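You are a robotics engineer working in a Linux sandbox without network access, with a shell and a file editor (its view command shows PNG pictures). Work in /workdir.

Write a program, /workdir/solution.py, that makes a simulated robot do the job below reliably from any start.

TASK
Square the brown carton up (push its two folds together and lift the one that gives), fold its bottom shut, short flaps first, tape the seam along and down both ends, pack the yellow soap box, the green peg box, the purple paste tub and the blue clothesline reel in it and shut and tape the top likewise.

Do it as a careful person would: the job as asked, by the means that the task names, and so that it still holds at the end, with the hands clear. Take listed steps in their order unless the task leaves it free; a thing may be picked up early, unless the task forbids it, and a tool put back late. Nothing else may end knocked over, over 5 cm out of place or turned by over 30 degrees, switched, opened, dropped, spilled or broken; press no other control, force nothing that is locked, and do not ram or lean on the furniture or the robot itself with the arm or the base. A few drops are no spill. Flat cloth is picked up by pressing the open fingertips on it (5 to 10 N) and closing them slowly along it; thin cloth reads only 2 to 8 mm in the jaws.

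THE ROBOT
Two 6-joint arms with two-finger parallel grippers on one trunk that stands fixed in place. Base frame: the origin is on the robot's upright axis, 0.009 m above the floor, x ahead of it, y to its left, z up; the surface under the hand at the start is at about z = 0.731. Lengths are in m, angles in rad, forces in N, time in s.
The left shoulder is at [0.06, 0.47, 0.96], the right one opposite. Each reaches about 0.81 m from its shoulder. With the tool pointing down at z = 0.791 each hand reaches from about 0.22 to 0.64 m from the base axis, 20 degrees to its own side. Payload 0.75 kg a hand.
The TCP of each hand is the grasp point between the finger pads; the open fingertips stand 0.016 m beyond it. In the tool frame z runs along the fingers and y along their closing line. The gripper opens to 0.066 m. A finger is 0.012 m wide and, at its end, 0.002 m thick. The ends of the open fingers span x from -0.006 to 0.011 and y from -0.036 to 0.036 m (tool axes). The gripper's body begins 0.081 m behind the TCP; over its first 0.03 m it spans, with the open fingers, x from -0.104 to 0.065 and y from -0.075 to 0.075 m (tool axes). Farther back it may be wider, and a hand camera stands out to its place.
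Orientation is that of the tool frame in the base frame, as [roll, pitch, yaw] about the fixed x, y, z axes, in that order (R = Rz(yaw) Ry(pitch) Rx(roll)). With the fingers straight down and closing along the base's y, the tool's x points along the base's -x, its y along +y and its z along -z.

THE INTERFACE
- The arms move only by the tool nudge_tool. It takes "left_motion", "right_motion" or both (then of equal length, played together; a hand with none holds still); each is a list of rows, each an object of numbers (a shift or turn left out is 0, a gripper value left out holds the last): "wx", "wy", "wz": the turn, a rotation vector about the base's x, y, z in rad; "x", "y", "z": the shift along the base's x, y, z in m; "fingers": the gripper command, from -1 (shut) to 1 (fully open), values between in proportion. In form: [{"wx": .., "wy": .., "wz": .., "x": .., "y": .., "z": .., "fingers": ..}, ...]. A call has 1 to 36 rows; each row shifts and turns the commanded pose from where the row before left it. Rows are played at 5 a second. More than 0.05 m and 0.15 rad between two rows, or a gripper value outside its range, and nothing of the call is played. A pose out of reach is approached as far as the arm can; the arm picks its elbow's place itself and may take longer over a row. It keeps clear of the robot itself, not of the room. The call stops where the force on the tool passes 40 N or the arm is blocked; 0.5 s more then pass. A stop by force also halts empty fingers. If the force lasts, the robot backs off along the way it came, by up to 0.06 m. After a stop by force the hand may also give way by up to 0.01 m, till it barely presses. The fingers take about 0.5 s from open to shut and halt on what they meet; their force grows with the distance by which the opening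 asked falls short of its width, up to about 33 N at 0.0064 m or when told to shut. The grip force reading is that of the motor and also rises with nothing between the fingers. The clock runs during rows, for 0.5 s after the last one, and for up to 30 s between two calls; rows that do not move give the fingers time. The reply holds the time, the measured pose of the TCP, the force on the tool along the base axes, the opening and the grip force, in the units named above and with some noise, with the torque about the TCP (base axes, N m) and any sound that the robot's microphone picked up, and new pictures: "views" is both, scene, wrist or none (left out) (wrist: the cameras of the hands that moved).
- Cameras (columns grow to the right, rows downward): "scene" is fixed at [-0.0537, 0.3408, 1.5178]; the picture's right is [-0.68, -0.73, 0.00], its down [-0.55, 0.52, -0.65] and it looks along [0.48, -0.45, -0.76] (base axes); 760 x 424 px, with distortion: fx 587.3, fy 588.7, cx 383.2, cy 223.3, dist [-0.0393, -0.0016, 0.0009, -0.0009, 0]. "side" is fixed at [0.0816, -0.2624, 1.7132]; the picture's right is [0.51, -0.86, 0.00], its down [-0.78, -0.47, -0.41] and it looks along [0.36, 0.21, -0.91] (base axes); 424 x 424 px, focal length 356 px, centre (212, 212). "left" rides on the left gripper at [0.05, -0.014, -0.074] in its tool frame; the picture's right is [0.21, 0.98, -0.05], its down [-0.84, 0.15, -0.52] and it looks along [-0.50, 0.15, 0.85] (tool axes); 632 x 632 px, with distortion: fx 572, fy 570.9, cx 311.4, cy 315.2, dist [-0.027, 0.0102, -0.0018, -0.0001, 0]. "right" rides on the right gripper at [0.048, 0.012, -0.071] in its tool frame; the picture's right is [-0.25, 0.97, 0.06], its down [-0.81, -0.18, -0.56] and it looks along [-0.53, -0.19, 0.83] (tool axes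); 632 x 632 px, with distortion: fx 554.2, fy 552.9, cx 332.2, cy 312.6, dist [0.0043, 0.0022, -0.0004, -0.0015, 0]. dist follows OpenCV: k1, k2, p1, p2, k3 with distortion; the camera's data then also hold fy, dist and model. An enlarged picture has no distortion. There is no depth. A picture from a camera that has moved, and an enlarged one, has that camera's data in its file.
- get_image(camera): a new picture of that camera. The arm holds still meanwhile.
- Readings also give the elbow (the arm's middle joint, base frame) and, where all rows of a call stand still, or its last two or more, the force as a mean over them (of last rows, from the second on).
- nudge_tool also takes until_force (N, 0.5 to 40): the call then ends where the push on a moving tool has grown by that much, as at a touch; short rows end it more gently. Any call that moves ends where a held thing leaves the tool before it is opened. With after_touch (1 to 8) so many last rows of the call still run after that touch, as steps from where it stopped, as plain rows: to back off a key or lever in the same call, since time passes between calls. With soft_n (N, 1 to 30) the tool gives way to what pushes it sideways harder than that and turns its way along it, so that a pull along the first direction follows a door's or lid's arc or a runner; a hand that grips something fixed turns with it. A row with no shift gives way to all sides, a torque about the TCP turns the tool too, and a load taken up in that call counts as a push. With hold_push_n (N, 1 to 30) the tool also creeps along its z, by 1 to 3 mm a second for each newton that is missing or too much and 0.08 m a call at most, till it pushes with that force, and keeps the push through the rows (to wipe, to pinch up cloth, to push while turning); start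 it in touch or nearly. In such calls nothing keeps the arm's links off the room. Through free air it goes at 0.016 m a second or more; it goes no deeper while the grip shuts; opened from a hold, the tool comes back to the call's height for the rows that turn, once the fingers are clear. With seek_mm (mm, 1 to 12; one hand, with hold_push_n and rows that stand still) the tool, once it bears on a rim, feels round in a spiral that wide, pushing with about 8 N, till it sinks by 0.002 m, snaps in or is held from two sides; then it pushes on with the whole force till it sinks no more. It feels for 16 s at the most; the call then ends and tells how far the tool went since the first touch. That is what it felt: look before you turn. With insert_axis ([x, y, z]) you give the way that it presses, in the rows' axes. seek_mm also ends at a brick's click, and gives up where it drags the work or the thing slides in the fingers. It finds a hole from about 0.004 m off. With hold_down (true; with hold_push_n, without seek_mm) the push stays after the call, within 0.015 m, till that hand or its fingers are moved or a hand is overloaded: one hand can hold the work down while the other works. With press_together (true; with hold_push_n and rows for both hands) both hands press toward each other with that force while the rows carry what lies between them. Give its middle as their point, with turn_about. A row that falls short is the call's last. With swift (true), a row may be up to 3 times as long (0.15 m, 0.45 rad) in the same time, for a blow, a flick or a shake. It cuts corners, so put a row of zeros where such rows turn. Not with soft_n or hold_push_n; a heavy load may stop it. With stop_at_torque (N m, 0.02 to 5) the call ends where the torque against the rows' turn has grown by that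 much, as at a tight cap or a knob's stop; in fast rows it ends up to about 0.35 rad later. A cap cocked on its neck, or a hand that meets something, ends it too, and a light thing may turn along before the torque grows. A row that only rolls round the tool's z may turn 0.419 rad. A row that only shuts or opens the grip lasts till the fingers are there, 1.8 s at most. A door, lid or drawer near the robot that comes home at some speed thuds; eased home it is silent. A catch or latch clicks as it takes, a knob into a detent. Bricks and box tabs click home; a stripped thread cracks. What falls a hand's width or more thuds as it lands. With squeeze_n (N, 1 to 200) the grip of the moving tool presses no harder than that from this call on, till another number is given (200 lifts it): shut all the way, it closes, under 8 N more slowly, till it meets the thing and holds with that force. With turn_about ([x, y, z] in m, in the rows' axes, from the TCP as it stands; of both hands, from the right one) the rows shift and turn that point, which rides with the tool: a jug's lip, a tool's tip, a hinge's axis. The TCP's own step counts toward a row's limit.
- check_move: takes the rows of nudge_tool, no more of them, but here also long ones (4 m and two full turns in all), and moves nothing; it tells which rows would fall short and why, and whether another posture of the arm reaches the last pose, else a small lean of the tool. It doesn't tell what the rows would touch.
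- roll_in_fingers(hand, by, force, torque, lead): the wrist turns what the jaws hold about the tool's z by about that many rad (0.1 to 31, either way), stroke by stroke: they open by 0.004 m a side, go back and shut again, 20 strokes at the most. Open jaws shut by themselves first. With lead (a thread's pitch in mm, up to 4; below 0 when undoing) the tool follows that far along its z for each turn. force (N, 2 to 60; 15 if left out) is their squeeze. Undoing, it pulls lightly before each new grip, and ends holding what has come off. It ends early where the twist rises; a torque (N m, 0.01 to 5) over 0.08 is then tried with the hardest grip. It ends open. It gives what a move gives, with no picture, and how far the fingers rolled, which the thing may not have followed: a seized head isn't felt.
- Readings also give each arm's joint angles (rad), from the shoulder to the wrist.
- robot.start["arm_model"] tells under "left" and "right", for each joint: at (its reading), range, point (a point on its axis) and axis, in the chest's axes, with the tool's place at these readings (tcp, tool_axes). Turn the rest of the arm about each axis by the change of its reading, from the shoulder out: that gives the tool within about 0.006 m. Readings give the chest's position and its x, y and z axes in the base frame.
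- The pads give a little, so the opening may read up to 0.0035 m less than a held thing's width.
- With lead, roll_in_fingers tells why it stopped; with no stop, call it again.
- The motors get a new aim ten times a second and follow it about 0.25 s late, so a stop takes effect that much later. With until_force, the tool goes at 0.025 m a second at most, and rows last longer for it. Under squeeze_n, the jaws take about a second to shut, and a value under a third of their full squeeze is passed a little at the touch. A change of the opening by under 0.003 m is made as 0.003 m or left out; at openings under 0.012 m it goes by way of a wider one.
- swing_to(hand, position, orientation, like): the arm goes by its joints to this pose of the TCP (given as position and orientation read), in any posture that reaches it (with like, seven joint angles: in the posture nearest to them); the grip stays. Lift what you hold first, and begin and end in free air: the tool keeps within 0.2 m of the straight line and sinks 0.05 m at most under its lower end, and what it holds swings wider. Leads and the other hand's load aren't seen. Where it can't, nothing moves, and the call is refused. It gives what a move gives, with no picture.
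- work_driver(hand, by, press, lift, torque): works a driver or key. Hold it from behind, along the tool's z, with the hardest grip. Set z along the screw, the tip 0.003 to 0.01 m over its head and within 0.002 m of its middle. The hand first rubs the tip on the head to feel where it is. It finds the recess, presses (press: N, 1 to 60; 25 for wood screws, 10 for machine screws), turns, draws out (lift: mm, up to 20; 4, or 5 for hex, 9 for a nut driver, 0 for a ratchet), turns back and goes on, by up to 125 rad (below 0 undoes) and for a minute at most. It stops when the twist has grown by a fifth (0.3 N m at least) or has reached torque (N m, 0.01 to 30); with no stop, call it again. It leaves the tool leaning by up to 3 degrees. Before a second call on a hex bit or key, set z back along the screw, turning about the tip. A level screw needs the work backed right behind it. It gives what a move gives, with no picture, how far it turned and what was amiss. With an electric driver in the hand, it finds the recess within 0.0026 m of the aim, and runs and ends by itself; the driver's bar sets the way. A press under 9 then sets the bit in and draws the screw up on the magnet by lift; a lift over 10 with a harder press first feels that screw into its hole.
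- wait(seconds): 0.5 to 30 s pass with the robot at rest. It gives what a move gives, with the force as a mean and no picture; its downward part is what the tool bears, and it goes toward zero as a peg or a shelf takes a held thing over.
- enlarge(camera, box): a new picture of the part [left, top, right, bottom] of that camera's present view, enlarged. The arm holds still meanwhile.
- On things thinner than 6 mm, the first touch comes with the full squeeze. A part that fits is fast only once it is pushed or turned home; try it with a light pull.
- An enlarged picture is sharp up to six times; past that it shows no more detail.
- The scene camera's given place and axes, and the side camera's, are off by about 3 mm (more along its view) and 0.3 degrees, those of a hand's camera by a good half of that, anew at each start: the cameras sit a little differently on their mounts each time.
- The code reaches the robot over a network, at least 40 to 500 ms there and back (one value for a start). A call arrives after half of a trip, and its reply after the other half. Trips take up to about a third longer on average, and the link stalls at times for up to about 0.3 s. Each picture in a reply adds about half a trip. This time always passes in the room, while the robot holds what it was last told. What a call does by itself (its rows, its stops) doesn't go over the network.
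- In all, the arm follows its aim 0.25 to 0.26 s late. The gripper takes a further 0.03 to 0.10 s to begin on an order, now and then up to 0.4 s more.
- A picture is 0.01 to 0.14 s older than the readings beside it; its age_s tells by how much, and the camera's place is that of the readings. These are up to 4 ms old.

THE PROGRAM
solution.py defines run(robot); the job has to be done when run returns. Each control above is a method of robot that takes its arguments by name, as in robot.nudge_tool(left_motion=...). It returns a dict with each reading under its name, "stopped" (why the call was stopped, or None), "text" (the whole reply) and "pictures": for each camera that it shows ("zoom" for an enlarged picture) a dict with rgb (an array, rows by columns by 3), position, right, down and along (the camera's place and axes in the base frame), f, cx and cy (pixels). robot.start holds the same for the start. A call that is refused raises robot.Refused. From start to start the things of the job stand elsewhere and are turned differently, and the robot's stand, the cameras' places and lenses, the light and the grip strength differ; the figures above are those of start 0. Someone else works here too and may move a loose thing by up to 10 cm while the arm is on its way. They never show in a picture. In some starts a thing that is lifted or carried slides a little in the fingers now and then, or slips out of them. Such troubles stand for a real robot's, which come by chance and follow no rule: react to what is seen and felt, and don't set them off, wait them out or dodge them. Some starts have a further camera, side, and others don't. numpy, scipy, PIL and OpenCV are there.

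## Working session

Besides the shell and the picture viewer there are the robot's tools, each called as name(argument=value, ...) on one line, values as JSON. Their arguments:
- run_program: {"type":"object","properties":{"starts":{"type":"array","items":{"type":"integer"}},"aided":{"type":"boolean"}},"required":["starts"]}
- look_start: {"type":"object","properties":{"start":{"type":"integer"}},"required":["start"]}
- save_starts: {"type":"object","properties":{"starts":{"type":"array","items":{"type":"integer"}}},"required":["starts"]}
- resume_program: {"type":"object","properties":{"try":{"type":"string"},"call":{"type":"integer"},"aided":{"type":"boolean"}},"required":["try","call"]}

Start 0 reads:
t: 0.0
left_position: [0.3861, 0.1596, 0.9823]
left_orientation: [3.126, -0.016, 3.14]
left_ft_force: [-0.6, -0.5, -0.9]
left_torque: [0.02, 0.05, -0.04]
left_grip_width: 0.0659
left_finger_force: 0.1
left_joint angles: [0.761, 0.344, 0.0, 1.361, 0.0, 1.459, 0.759]
left_elbow: [0.1741, 0.362, 1.2221]
right_position: [0.327, -0.1326, 1.0051]
right_orientation: [-3.122, -0.016, -3.136]
right_ft_force: [0.0, -0.1, -0.3]
right_torque: [-0.01, 0.02, 0.0]
right_grip_width: 0.0659
right_finger_force: 0.1
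right_joint angles: [0.901, 0.267, 0.0, 1.401, 0.0, 1.499, 0.895]
right_elbow: [0.1451, -0.3629, 1.2339]
chest position: [-0.0001, 0.0, 0.9599]
chest axes: [[1.0, 0.0, 0.0], [0.0, 1.0, 0.0], [0.0, 0.0, 1.0]]
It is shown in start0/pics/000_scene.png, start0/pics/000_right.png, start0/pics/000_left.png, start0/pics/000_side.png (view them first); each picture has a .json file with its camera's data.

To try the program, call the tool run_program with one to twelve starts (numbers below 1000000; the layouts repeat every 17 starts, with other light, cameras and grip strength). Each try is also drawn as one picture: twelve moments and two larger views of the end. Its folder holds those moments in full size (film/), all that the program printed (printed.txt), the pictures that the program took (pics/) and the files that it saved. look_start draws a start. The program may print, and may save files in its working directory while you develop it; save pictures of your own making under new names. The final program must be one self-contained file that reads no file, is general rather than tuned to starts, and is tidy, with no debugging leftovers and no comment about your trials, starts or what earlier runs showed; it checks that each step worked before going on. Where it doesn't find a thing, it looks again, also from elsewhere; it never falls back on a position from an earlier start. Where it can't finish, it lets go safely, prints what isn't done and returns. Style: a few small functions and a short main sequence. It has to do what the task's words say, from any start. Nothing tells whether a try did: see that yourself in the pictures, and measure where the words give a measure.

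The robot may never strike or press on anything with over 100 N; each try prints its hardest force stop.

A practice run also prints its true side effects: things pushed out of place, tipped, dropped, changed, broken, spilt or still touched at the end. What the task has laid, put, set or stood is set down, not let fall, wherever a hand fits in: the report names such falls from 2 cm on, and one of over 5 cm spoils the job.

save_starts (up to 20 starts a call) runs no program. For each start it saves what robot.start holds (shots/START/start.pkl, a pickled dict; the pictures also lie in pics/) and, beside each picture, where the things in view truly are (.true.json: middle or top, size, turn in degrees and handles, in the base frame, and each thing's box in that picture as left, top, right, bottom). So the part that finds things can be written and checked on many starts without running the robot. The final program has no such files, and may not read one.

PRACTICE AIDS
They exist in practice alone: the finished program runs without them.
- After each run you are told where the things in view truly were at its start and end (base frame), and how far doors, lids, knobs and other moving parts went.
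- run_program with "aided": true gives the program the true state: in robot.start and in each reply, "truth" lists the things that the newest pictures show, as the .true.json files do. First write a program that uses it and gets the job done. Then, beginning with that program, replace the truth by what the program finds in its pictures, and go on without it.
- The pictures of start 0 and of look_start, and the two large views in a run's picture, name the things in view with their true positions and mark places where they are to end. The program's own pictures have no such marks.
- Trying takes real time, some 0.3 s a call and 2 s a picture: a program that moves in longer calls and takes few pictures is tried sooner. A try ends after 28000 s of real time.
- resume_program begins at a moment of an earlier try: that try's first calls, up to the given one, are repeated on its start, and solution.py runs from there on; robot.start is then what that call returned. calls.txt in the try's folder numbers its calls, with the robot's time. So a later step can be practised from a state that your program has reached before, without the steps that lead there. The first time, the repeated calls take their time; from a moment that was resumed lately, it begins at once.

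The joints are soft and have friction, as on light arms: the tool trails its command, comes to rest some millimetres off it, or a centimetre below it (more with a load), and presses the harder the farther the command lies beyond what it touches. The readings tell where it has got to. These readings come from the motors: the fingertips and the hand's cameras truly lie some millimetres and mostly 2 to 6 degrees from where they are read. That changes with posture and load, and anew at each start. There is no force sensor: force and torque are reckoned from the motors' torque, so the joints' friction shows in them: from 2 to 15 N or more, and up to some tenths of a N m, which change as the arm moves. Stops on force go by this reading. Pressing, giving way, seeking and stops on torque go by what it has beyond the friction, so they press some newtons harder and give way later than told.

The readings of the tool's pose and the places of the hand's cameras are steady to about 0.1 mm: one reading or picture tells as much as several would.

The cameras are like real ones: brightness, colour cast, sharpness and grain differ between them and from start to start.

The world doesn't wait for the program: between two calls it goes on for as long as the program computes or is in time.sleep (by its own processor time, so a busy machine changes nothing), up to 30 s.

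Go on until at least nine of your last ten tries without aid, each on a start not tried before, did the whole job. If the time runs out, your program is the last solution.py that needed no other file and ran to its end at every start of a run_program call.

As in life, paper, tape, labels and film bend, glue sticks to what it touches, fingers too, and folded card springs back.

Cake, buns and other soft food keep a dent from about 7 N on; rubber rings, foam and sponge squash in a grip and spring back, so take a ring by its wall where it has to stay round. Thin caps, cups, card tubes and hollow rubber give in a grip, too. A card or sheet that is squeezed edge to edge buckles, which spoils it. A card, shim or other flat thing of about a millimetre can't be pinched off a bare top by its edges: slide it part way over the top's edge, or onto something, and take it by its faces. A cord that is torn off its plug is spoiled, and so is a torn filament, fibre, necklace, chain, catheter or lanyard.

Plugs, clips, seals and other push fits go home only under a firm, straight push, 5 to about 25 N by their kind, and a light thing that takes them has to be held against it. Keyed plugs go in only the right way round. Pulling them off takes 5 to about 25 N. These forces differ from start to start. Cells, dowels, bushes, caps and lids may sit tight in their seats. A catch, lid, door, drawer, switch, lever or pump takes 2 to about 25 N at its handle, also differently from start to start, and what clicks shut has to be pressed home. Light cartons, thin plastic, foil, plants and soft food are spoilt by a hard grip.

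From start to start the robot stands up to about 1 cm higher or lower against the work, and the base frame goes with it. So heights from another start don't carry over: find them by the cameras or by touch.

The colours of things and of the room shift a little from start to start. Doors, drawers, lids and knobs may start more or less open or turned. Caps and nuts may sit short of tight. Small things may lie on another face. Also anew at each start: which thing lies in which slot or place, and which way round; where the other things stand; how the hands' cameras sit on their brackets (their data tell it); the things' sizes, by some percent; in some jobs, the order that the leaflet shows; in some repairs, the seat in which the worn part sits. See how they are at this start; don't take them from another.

```bash
cd /workdir && ls -laR . | head -50 && cat start0/pics/*.json; nproc; free -g; python3 -V
```

```text
.:
total 16
drwxr-xr-x  4 agent agent 4096 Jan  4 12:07 .
drwxr-xr-x 22 root  root  4096 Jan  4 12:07 ..
drwxr-xr-x  2 agent agent 4096 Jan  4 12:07 pics
drwxr-xr-x  3 agent agent 4096 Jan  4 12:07 start0

./pics:
total 8
drwxr-xr-x 2 agent agent 4096 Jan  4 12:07 .
drwxr-xr-x 4 agent agent 4096 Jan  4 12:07 ..

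./start0:
total 12
drwxr-xr-x 3 agent agent 4096 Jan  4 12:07 .
drwxr-xr-x 4 agent agent 4096 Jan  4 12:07 ..
drwxr-xr-x 2 agent agent 4096 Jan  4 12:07 pics

./start0/pics:
total 1664
drwxr-xr-x 2 agent agent   4096 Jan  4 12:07 .
drwxr-xr-x 3 agent agent   4096 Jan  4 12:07 ..
-rw-r--r-- 1 agent agent    275 Jan  1  1970 000_left.json
-rw-r--r-- 1 agent agent 561658 Jan  1  1970 000_left.png
-rw-r--r-- 1 agent agent    278 Jan  1  1970 000_right.json
-rw-r--r-- 1 agent agent 477963 Jan  1  1970 000_right.png
-rw-r--r-- 1 agent agent    280 Jan  1  1970 000_scene.json
-rw-r--r-- 1 agent agent 391853 Jan  1  1970 000_scene.png
-rw-r--r-- 1 agent agent    197 Jan  1  1970 000_side.json
-rw-r--r-- 1 agent agent 238147 Jan  1  1970 000_side.png
{"position": [0.3381, 0.1455, 1.057], "right": [-0.2071, 0.9761, 0.0651], "down": [0.8454, 0.1451, 0.514], "along": [0.4923, 0.1615, -0.8553], "f": 572.0, "cx": 311.4, "cy": 315.2, "fy": 570.9, "dist": [-0.027, 0.0102, -0.0018, -0.0001, 0], "model": "radial", "age_s": 0.035}{"position": [0.28, -0.1199, 1.0777], "right": [0.2446, 0.9664, -0.0791], "down": [0.8191, -0.1623, 0.5503], "along": [0.5189, -0.1994, -0.8312], "f": 554.2, "cx": 332.2, "cy": 312.6, "fy": 552.9, "dist": [0.0043, 0.0022, -0.0004, -0.0015, 0], "model": "radial", "age_s": 0.037}{"position": [-0.0537, 0.3408, 1.5178], "right": [-0.6838, -0.7297, 0.0], "down": [-0.5521, 0.5174, -0.6539], "along": [0.4771, -0.4471, -0.7566], "f": 587.3, "cx": 383.2, "cy": 223.3, "fy": 588.7, "dist": [-0.0393, -0.0016, 0.0009, -0.0009, 0], "model": "radial", "age_s": 0.033}{"position": [0.0816, -0.2624, 1.7132], "right": [0.5142, -0.8577, 0.0], "down": [-0.7807, -0.4681, -0.414], "along": [0.3551, 0.2129, -0.9103], "f": 355.9, "cx": 212.0, "cy": 212.0, "age_s": 0.02}2
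               total        used        free      shared  buff/cache   available
Mem:               3           0           3           0           0           3
Swap:              0           0           0
Python 3.13.15
```

View /workdir/start0/pics/000_scene.png

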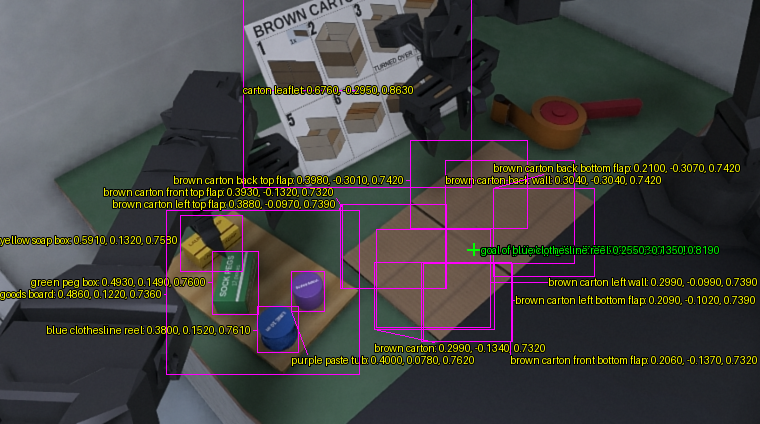

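View /workdir/start0/pics/000_side.png

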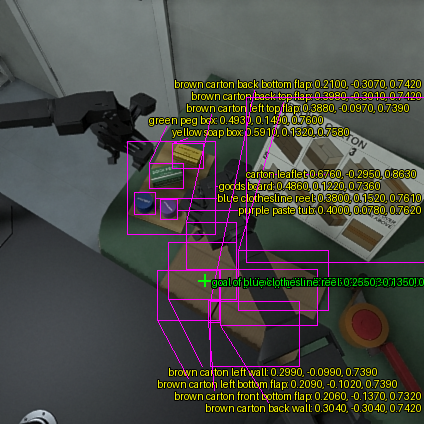

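View /workdir/start0/pics/000_left.png

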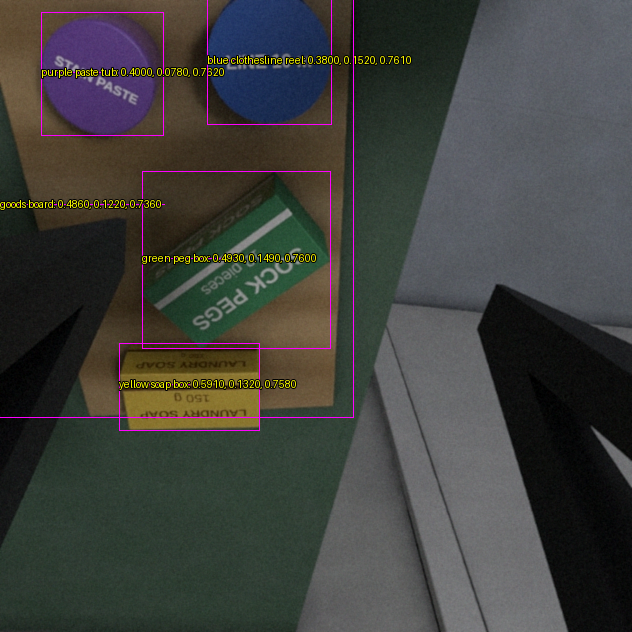

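View /workdir/start0/pics/000_right.png

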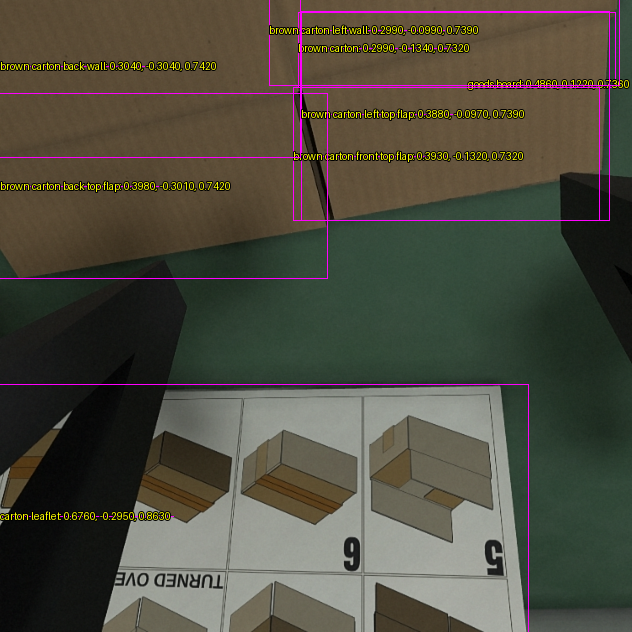

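save_starts(starts=[0,1,2,3,4,5,6,7,8,9,10,11,12,13,14,15,16])

```text
shots/0: start.pkl, pics/000_scene.true.json, pics/000_right.true.json, pics/000_left.true.json, pics/000_side.true.json
shots/1: start.pkl, pics/000_scene.true.json, pics/000_right.true.json, pics/000_left.true.json, pics/000_side.true.json
shots/2: start.pkl, pics/000_scene.true.json, pics/000_right.true.json, pics/000_left.true.json, pics/000_side.true.json
shots/3: start.pkl, pics/000_scene.true.json, pics/000_right.true.json, pics/000_left.true.json, pics/000_side.true.json
shots/4: start.pkl, pics/000_scene.true.json, pics/000_right.true.json, pics/000_left.true.json, pics/000_side.true.json
shots/5: start.pkl, pics/000_scene.true.json, pics/000_right.true.json, pics/000_left.true.json, pics/000_side.true.json
shots/6: start.pkl, pics/000_scene.true.json, pics/000_right.true.json, pics/000_left.true.json, pics/000_side.true.json
shots/7: start.pkl, pics/000_scene.true.json, pics/000_right.true.json, pics/000_left.true.json, pics/000_side.true.json
shots/8: start.pkl, pics/000_scene.true.json, pics/000_right.true.json, pics/000_left.true.json, pics/000_side.true.json
shots/9: start.pkl, pics/000_scene.true.json, pics/000_right.true.json, pics/000_left.true.json, pics/000_side.true.json
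shots/10: start.pkl, pics/000_scene.true.json, pics/000_right.true.json, pics/000_left.true.json, pics/000_side.true.json
shots/11: start.pkl, pics/000_scene.true.json, pics/000_right.true.json, pics/000_left.true.json, pics/000_side.true.json
shots/12: start.pkl, pics/000_scene.true.json, pics/000_right.true.json, pics/000_left.true.json, pics/000_side.true.json
shots/13: start.pkl, pics/000_scene.true.json, pics/000_right.true.json, pics/000_left.true.json, pics/000_side.true.json
shots/14: start.pkl, pics/000_scene.true.json, pics/000_right.true.json, pics/000_left.true.json, pics/000_side.true.json
shots/15: start.pkl, pics/000_scene.true.json, pics/000_right.true.json, pics/000_left.true.json, pics/000_side.true.json
shots/16: start.pkl, pics/000_scene.true.json, pics/000_right.true.json, pics/000_left.true.json, pics/000_side.true.json
```

```bash
cd /workdir && ls shots/0 shots/0/pics && python3 -c "
import json,pickle
for c in ['scene','side']:
    d=json.load(open(f'shots/0/pics/000_{c}.true.json'))
    print(type(d))
    for t in (d if isinstance(d,list) else d.items()): print(t)
s=pickle.load(open('shots/0/start.pkl','rb'))
for k,v in s.items():
    if k!='pictures': print(k,v)
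for k,v in s['pictures'].items(): print(k,{a:(b if a!='rgb' else b.shape) for a,b in v.items()})
"; pip list 2>/dev/null
```

```text
shots/0:
pics
start.pkl

shots/0/pics:
000_left.json
000_left.png
000_left.true.json
000_right.json
000_right.png
000_right.true.json
000_scene.json
000_scene.png
000_scene.true.json
000_side.json
000_side.png
000_side.true.json
<class 'dict'>
('time_s', 0.0)
('things', [{'name': 'brown carton', 'centre': [0.299, -0.134, 0.732], 'size': [0.24, 0.101, 0.004], 'yaw': -88.0, 'tilt': 0, 'foot_top_z': [0.731, 0.734], 'box': [374, 262, 494, 329]}, {'name': 'yellow soap box', 'centre': [0.591, 0.132, 0.758], 'size': [0.085, 0.047, 0.032], 'yaw': -82.0, 'tilt': 0, 'foot_top_z': [0.742, 0.774], 'box': [180, 215, 242, 271]}, {'name': 'brown carton inside', 'top': [0.255, -0.135, 0.819], 'size': [0.228, 0.158], 'yaw': -88.0}, {'name': 'green peg box', 'centre': [0.493, 0.149, 0.76], 'size': [0.095, 0.049, 0.036], 'yaw': -43.0, 'tilt': 0, 'foot_top_z': [0.742, 0.778], 'box': [212, 251, 258, 314]}, {'name': 'purple paste tub', 'centre': [0.4, 0.078, 0.762], 'size': [0.049, 0.049, 0.04], 'yaw': 71.0, 'tilt': 0, 'foot_top_z': [0.742, 0.782], 'box': [291, 271, 324, 311]}, {'name': 'blue clothesline reel', 'centre': [0.38, 0.152, 0.761], 'size': [0.055, 0.055, 0.039], 'yaw': 101.0, 'tilt': 0, 'foot_top_z': [0.742, 0.781], 'box': [257, 306, 298, 352]}, {'name': 'goods board', 'centre': [0.486, 0.122, 0.736], 'size': [0.176, 0.288, 0.011], 'yaw': 100.0, 'tilt': 0, 'foot_top_z': [0.731, 0.742], 'box': [166, 210, 359, 374]}, {'name': 'brown carton left wall', 'centre': [0.299, -0.099, 0.739], 'moves': 'turns', 'axis': [-1.0, -0.03, 0.0], 'pivot': [0.301, -0.184, 0.74], 'now': 2.0, 'shut_open': [90.0, 0.0], 'box': [376, 229, 490, 327]}, {'name': 'brown carton left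 top flap', 'centre': [0.388, -0.097, 0.739], 'handles': [[0.423, -0.096, 0.739]], 'moves': 'turns', 'axis': [-0.03, 1.0, -0.03], 'pivot': [0.345, -0.098, 0.739], 'now': 0.0, 'shut_open': [90.0, 0.0], 'box': [342, 204, 445, 288]}, {'name': 'brown carton front top flap', 'centre': [0.393, -0.132, 0.732], 'handles': [[0.428, -0.131, 0.732]], 'moves': 'turns', 'axis': [0.03, -1.0, 0.0], 'pivot': [0.35, -0.133, 0.732], 'now': 0.0, 'shut_open': [90.0, 0.0], 'box': [340, 204, 446, 288]}, {'name': 'brown carton left bottom flap', 'centre': [0.209, -0.102, 0.739], 'handles': [[0.175, -0.13, 0.74]], 'moves': 'turns', 'axis': [0.03, -1.0, 0.03], 'pivot': [0.252, -0.1, 0.739], 'now': 0.0, 'shut_open': [90.0, 0.0], 'box': [421, 262, 511, 341]}, {'name': 'brown carton front bottom flap', 'centre': [0.206, -0.137, 0.732], 'handles': [[0.17, -0.099, 0.732]], 'moves': 'turns', 'axis': [-0.03, 1.0, 0.0], 'pivot': [0.249, -0.136, 0.732], 'now': 0.0, 'shut_open': [90.0, 0.0], 'box': [423, 263, 512, 341]}, {'name': 'brown carton back wall', 'centre': [0.304, -0.304, 0.742], 'moves': 'turns', 'axis': [-1.0, -0.03, 0.0], 'pivot': [0.307, -0.424, 0.74], 'now': 178.0, 'shut_open': [90.0, 0.0], 'box': [445, 160, 574, 263]}, {'name': 'brown carton back top flap', 'centre': [0.398, -0.301, 0.742], 'handles': [[0.433, -0.301, 0.742]], 'moves': 'turns', 'axis': [-0.03, 1.0, 0.0], 'pivot': [0.355, -0.303, 0.742], 'now': 0.0, 'shut_open': [90.0, 0.0], 'box': [410, 140, 527, 228]}, {'name': 'brown carton back bottom flap', 'centre': [0.21, -0.307, 0.742], 'handles': [[0.177, -0.346, 0.742]], 'moves': 'turns', 'axis': [0.03, -1.0, 0.0], 'pivot': [0.253, -0.305, 0.742], 'now': 0.0, 'shut_open': [90.0, 0.0], 'box': [493, 188, 594, 276]}, {'name': 'carton leaflet', 'centre': [0.676, -0.295, 0.863], 'size':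 [0.42, 0.193, 0.265], 'yaw': -95.0, 'tilt': 0, 'foot_top_z': [0.731, 0.996], 'box': [243, -6, 471, 187]}])
<class 'dict'>
('time_s', 0.0)
('things', [{'name': 'brown carton', 'centre': [0.299, -0.134, 0.732], 'size': [0.24, 0.101, 0.004], 'yaw': -88.0, 'tilt': 0, 'foot_top_z': [0.731, 0.734]}, {'name': 'yellow soap box', 'centre': [0.591, 0.132, 0.758], 'size': [0.085, 0.047, 0.032], 'yaw': -82.0, 'tilt': 0, 'foot_top_z': [0.742, 0.774], 'box': [172, 143, 203, 168]}, {'name': 'brown carton inside', 'top': [0.255, -0.135, 0.819], 'size': [0.228, 0.158], 'yaw': -88.0}, {'name': 'green peg box', 'centre': [0.493, 0.149, 0.76], 'size': [0.095, 0.049, 0.036], 'yaw': -43.0, 'tilt': 0, 'foot_top_z': [0.742, 0.778], 'box': [149, 163, 183, 188]}, {'name': 'purple paste tub', 'centre': [0.4, 0.078, 0.762], 'size': [0.049, 0.049, 0.04], 'yaw': 71.0, 'tilt': 0, 'foot_top_z': [0.742, 0.782], 'box': [160, 199, 177, 219]}, {'name': 'blue clothesline reel', 'centre': [0.38, 0.152, 0.761], 'size': [0.055, 0.055, 0.039], 'yaw': 101.0, 'tilt': 0, 'foot_top_z': [0.742, 0.781], 'box': [134, 192, 155, 214]}, {'name': 'goods board', 'centre': [0.486, 0.122, 0.736], 'size': [0.176, 0.288, 0.011], 'yaw': 100.0, 'tilt': 0, 'foot_top_z': [0.731, 0.742], 'box': [127, 141, 215, 234]}, {'name': 'brown carton left wall', 'centre': [0.299, -0.099, 0.739], 'moves': 'turns', 'axis': [-1.0, -0.03, 0.0], 'pivot': [0.301, -0.184, 0.74], 'now': 2.0, 'shut_open': [90.0, 0.0], 'box': [168, 242, 236, 299]}, {'name': 'brown carton left top flap', 'centre': [0.388, -0.097, 0.739], 'handles': [[0.423, -0.096, 0.739]], 'moves': 'turns', 'axis': [-0.03, 1.0, -0.03], 'pivot': [0.345, -0.098, 0.739], 'now': 0.0, 'shut_open': [90.0, 0.0], 'box': [186, 222, 236, 269]}, {'name': 'brown carton front top flap', 'centre':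 [0.393, -0.132, 0.732], 'handles': [[0.428, -0.131, 0.732]], 'moves': 'turns', 'axis': [0.03, -1.0, 0.0], 'pivot': [0.35, -0.133, 0.732], 'now': 0.0, 'shut_open': [90.0, 0.0]}, {'name': 'brown carton left bottom flap', 'centre': [0.209, -0.102, 0.739], 'handles': [[0.175, -0.13, 0.74]], 'moves': 'turns', 'axis': [0.03, -1.0, 0.03], 'pivot': [0.252, -0.1, 0.739], 'now': 0.0, 'shut_open': [90.0, 0.0], 'box': [157, 270, 219, 320]}, {'name': 'brown carton front bottom flap', 'centre': [0.206, -0.137, 0.732], 'handles': [[0.17, -0.099, 0.732]], 'moves': 'turns', 'axis': [-0.03, 1.0, 0.0], 'pivot': [0.249, -0.136, 0.732], 'now': 0.0, 'shut_open': [90.0, 0.0], 'box': [208, 300, 220, 322]}, {'name': 'brown carton back wall', 'centre': [0.304, -0.304, 0.742], 'moves': 'turns', 'axis': [-1.0, -0.03, 0.0], 'pivot': [0.307, -0.424, 0.74], 'now': 178.0, 'shut_open': [90.0, 0.0], 'box': [220, 269, 317, 325]}, {'name': 'brown carton back top flap', 'centre': [0.398, -0.301, 0.742], 'handles': [[0.433, -0.301, 0.742]], 'moves': 'turns', 'axis': [-0.03, 1.0, 0.0], 'pivot': [0.355, -0.303, 0.742], 'now': 0.0, 'shut_open': [90.0, 0.0], 'box': [238, 250, 328, 310]}, {'name': 'brown carton back bottom flap', 'centre': [0.21, -0.307, 0.742], 'handles': [[0.177, -0.346, 0.742]], 'moves': 'turns', 'axis': [0.03, -1.0, 0.0], 'pivot': [0.253, -0.305, 0.742], 'now': 0.0, 'shut_open': [90.0, 0.0], 'box': [210, 301, 299, 366]}, {'name': 'carton leaflet', 'centre': [0.676, -0.295, 0.863], 'size': [0.42, 0.193, 0.265], 'yaw': -95.0, 'tilt': 0, 'foot_top_z': [0.731, 0.996], 'box': [246, 97, 424, 262]}])
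stopped None
text t: 0.0
left_position: [0.3861, 0.1596, 0.9823]
left_orientation: [3.126, -0.016, 3.14]
left_ft_force: [-0.6, -0.5, -0.9]
left_torque: [0.02, 0.05, -0.04]
left_grip_width: 0.0659
left_finger_force: 0.1
left_joint angles: [0.761, 0.344, 0.0, 1.361, 0.0, 1.459, 0.759]
left_elbow: [0.1741, 0.362, 1.2221]
right_position: [0.327, -0.1326, 1.0051]
right_orientation: [-3.122, -0.016, -3.136]
right_ft_force: [0.0, -0.1, -0.3]
right_torque: [-0.01, 0.02, 0.0]
right_grip_width: 0.0659
right_finger_force: 0.1
right_joint angles: [0.901, 0.267, 0.0, 1.401, 0.0, 1.499, 0.895]
right_elbow: [0.1451, -0.3629, 1.2339]
chest position: [-0.0001, 0.0, 0.9599]
chest axes: [[1.0, 0.0, 0.0], [0.0, 1.0, 0.0], [0.0, 0.0, 1.0]]
t 0.0
left_position [0.3861, 0.1596, 0.9823]
left_orientation [3.126, -0.016, 3.14]
left_ft_force [-0.6, -0.5, -0.9]
left_torque [0.02, 0.05, -0.04]
left_grip_width 0.0659
left_finger_force 0.1
left_joint angles [0.761, 0.344, 0.0, 1.361, 0.0, 1.459, 0.759]
left_elbow [0.1741, 0.362, 1.2221]
right_position [0.327, -0.1326, 1.0051]
right_orientation [-3.122, -0.016, -3.136]
right_ft_force [0.0, -0.1, -0.3]
right_torque [-0.01, 0.02, 0.0]
right_grip_width 0.0659
right_finger_force 0.1
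right_joint angles [0.901, 0.267, 0.0, 1.401, 0.0, 1.499, 0.895]
right_elbow [0.1451, -0.3629, 1.2339]
chest position [-0.0001, 0.0, 0.9599]
chest axes [[1.0, 0.0, 0.0], [0.0, 1.0, 0.0], [0.0, 0.0, 1.0]]
arm_model {'left': {'at': [0.76044, 0.34418, 0.0, 1.36188, 0.0007, 1.45822, 0.75852], 'range': [[-3.05433, 3.05433], [-1.81514, 1.22173], [0.0, 0.0], [0.03491, 3.10669], [-3.05433, 3.05433], [-1.8326, 2.19911], [-3.05433, 3.05433]], 'point': [[0.06, 0.47, -0.0481], [0.06, 0.47, 0.0], [0.06, 0.47, 0.0], [0.174, 0.3616, 0.2623], [0.3175, 0.225, 0.2353], [0.3893, 0.1567, 0.2218], [0.3876, 0.1583, 0.1171]], 'axis': [[0.0, 0.0, -1.0], [0.6893, 0.7245, 0.0], [0.0, 0.0, 0.0], [0.6893, 0.7245, 0.0], [-0.7179, 0.683, 0.1349], [0.6892, 0.7246, -0.0007], [0.017, -0.0152, 0.9997]], 'slides': [False, False, False, False, False, False, False], 'tcp': [0.386, 0.1597, 0.0221], 'tool_axes': [[-0.9999, 0.001, 0.0162], [0.0012, 0.9999, 0.0152], [-0.0162, 0.0152, -0.9998]]}, 'right': {'at': [0.90129, 0.26634, 0.0, 1.40098, 0.00035, 1.49906, 0.8957], 'range': [[-3.05433, 3.05433], [-1.81514, 1.22173], [0.0, 0.0], [0.03491, 3.10669], [-3.05433, 3.05433], [-1.8326, 2.19911], [-3.05433, 3.05433]], 'point': [[0.06, -0.47, -0.048], [0.06, -0.47, 0.0], [0.06, -0.47, 0.0], [0.1447, -0.363, 0.2738], [0.2682, -0.207, 0.2545], [0.33, -0.1289, 0.2449], [0.3283, -0.1309, 0.1402]], 'axis': [[0.0, 0.0, 1.0], [-0.7841, 0.6206, 0.0], [0.0, 0.0, 0.0], [-0.7841, 0.6206, 0.0], [0.6178, 0.7805, -0.0963], [-0.7841, 0.6207, 0.0004], [-0.0156, -0.0191, -0.9997]], 'slides': [False, False, False, False, False, False, False], 'tcp': [0.3269, -0.1327, 0.0452], 'tool_axes': [[-0.9999, -0.0045, 0.0149], [-0.0048, 0.9998, -0.0191], [-0.0148, -0.0191, -0.9997]]}}
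scene {'position': array([-0.0537,  0.3408,  1.5178]), 'right': array([-0.6838, -0.7297,  0.    ]), 'down': array([-0.5521,  0.5174, -0.6539]), 'along': array([ 0.4771, -0.4471, -0.7566]), 'f': 587.3, 'cx': 383.2, 'cy': 223.3, 'fy': 588.7, 'dist': array([-0.0393, -0.0016,  0.0009, -0.0009,  0.    ]), 'model': 'radial', 'age_s': 0.033, 'rgb': (424, 760, 3)}
right {'position': array([ 0.28  , -0.1199,  1.0777]), 'right': array([ 0.2446,  0.9664, -0.0791]), 'down': array([ 0.8191, -0.1623,  0.5503]), 'along': array([ 0.5189, -0.1994, -0.8312]), 'f': 554.2, 'cx': 332.2, 'cy': 312.6, 'fy': 552.9, 'dist': array([ 0.0043,  0.0022, -0.0004, -0.0015,  0.    ]), 'model': 'radial', 'age_s': 0.037, 'rgb': (632, 632, 3)}
left {'position': array([0.3381, 0.1455, 1.057 ]), 'right': array([-0.2071,  0.9761,  0.0651]), 'down': array([0.8454, 0.1451, 0.514 ]), 'along': array([ 0.4923,  0.1615, -0.8553]), 'f': 572.0, 'cx': 311.4, 'cy': 315.2, 'fy': 570.9, 'dist': array([-0.027 ,  0.0102, -0.0018, -0.0001,  0.    ]), 'model': 'radial', 'age_s': 0.035, 'rgb': (632, 632, 3)}
side {'position': array([ 0.0816, -0.2624,  1.7132]), 'right': array([ 0.5142, -0.8577,  0.    ]), 'down': array([-0.7807, -0.4681, -0.414 ]), 'along': array([ 0.3551,  0.2129, -0.9103]), 'f': 355.9, 'cx': 212.0, 'cy': 212.0, 'age_s': 0.02, 'rgb': (424, 424, 3)}
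```

View /workdir/shots/0/pics/000_scene.png

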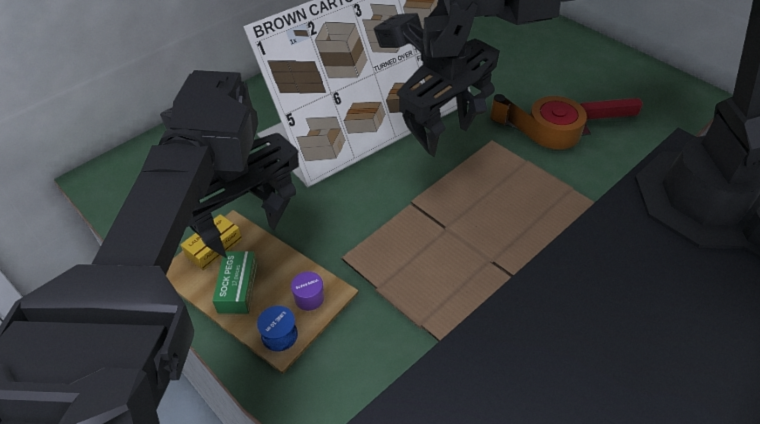

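```bash
cd /workdir && mkdir -p dev && cat > dev/mont.py <<'E'
import sys,cv2,numpy as np
out=sys.argv[1]; cols=int(sys.argv[2]); sc=float(sys.argv[3]); fs=sys.argv[4:]
ims=[cv2.imread(f) for f in fs]
ims=[cv2.resize(i,None,fx=sc,fy=sc,interpolation=cv2.INTER_AREA if sc<1 else cv2.INTER_CUBIC) for i in ims]
h=max(i.shape[0] for i in ims); w=max(i.shape[1] for i in ims)
rows=(len(ims)+cols-1)//cols
M=np.zeros((rows*h,cols*w,3),np.uint8)
for k,i in enumerate(ims):
    i=i.copy(); cv2.putText(i,'/'.join(fs[k].split('/')[-3:]).replace('pics/','').replace('.png',''),(3,12),0,0.4,(0,255,255),1)
    M[k//cols*h:k//cols*h+i.shape[0],k%cols*w:k%cols*w+i.shape[1]]=i
cv2.imwrite(out,M)
E
python3 dev/mont.py pics/m0.png 3 0.75 $(for i in 1 2 3 4 5 6 7 8 9; do echo shots/$i/pics/000_scene.png; done)
python3 dev/mont.py pics/m1.png 3 0.75 $(for i in 10 11 12 13 14 15 16; do echo shots/$i/pics/000_scene.png; done)
python3 -c "
import json,pickle,glob
for i in range(17):
    T={}
    for f in glob.glob(f'shots/{i}/pics/*.true.json'):
        for t in json.load(open(f))['things']: T[t['name']]=t
    if i==0: print(list(T))
    allk=set(T)
    s=pickle.load(open(f'shots/{i}/start.pkl','rb'))
    print(i,list(s['pictures']),[ (k,T[k].get('centre',T[k].get('top')),T[k]['size'],T[k]['yaw']) for k in T if k in('brown carton','brown carton inside') or 'tape' in k])
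"
```

```text
['brown carton', 'yellow soap box', 'brown carton inside', 'green peg box', 'purple paste tub', 'blue clothesline reel', 'goods board', 'brown carton left wall', 'brown carton left top flap', 'brown carton front top flap', 'brown carton left bottom flap', 'brown carton front bottom flap', 'brown carton back wall', 'brown carton back top flap', 'brown carton back bottom flap', 'carton leaflet']
0 ['scene', 'right', 'left', 'side'] [('brown carton', [0.299, -0.134, 0.732], [0.24, 0.101, 0.004], -88.0), ('brown carton inside', [0.255, -0.135, 0.819], [0.228, 0.158], -88.0)]
1 ['scene', 'right', 'left', 'side'] [('brown carton', [0.456, -0.069, 0.745], [0.24, 0.101, 0.004], -94.0), ('brown carton inside', [0.412, -0.065, 0.832], [0.228, 0.158], -94.0)]
2 ['scene', 'right', 'left', 'side'] [('brown carton', [0.428, -0.156, 0.75], [0.24, 0.101, 0.004], -88.0), ('brown carton inside', [0.384, -0.157, 0.837], [0.228, 0.158], -88.0)]
3 ['scene', 'right', 'left', 'side'] [('brown carton', [0.41, -0.124, 0.737], [0.24, 0.101, 0.004], -92.0), ('brown carton inside', [0.365, -0.122, 0.823], [0.228, 0.158], -92.0)]
4 ['scene', 'right', 'left', 'side'] [('brown carton', [0.425, -0.099, 0.738], [0.24, 0.101, 0.004], -49.0), ('brown carton inside', [0.391, -0.128, 0.825], [0.228, 0.158], -49.0)]
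5 ['scene', 'right', 'left', 'side'] [('brown carton', [0.429, -0.085, 0.744], [0.24, 0.101, 0.004], -92.0), ('brown carton inside', [0.385, -0.084, 0.831], [0.228, 0.158], -92.0)]
6 ['scene', 'right', 'left', 'side'] [('brown carton', [0.413, 0.004, 0.74], [0.24, 0.101, 0.004], -94.0), ('brown carton inside', [0.368, 0.007, 0.827], [0.228, 0.158], -94.0)]
7 ['scene', 'right', 'left', 'side'] [('brown carton', [0.445, -0.163, 0.751], [0.24, 0.101, 0.004], -79.0), ('brown carton inside', [0.401, -0.172, 0.838], [0.228, 0.158], -79.0)]
8 ['scene', 'right', 'left', 'side'] [('brown carton', [0.357, -0.05, 0.742], [0.24, 0.101, 0.004], -83.0), ('brown carton inside', [0.313, -0.055, 0.829], [0.228, 0.158], -83.0)]
9 ['scene', 'right', 'left', 'side'] [('brown carton', [0.383, -0.171, 0.741], [0.24, 0.101, 0.004], -106.0), ('brown carton inside', [0.34, -0.158, 0.828], [0.228, 0.158], -106.0)]
10 ['scene', 'right', 'left', 'side'] [('brown carton', [0.373, -0.131, 0.745], [0.24, 0.101, 0.004], -88.0), ('brown carton inside', [0.329, -0.133, 0.832], [0.228, 0.158], -88.0)]
11 ['scene', 'right', 'left', 'side'] [('brown carton', [0.413, -0.245, 0.739], [0.24, 0.101, 0.004], -103.0), ('brown carton inside', [0.369, -0.235, 0.826], [0.228, 0.158], -103.0)]
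12 ['scene', 'right', 'left', 'side'] [('brown carton', [0.311, -0.283, 0.737], [0.24, 0.101, 0.004], -88.0), ('brown carton inside', [0.267, -0.285, 0.824], [0.228, 0.158], -88.0), ('red tape gun', [0.262, -0.662, 0.765], [0.307, 0.125, 0.058], 5.0)]
13 ['scene', 'right', 'left', 'side'] [('brown carton', [0.332, -0.087, 0.745], [0.24, 0.101, 0.004], -82.0), ('brown carton inside', [0.287, -0.093, 0.831], [0.228, 0.158], -82.0)]
14 ['scene', 'right', 'left', 'side'] [('brown carton', [0.424, -0.091, 0.75], [0.24, 0.101, 0.004], -76.0), ('brown carton inside', [0.381, -0.101, 0.836], [0.228, 0.158], -76.0)]
15 ['scene', 'right', 'left', 'side'] [('brown carton', [0.375, -0.163, 0.741], [0.24, 0.101, 0.004], -93.0), ('brown carton inside', [0.33, -0.161, 0.828], [0.228, 0.158], -93.0)]
16 ['scene', 'right', 'left', 'side'] [('brown carton', [0.337, -0.134, 0.742], [0.24, 0.101, 0.004], -80.0), ('brown carton inside', [0.293, -0.142, 0.829], [0.228, 0.158], -80.0)]
```

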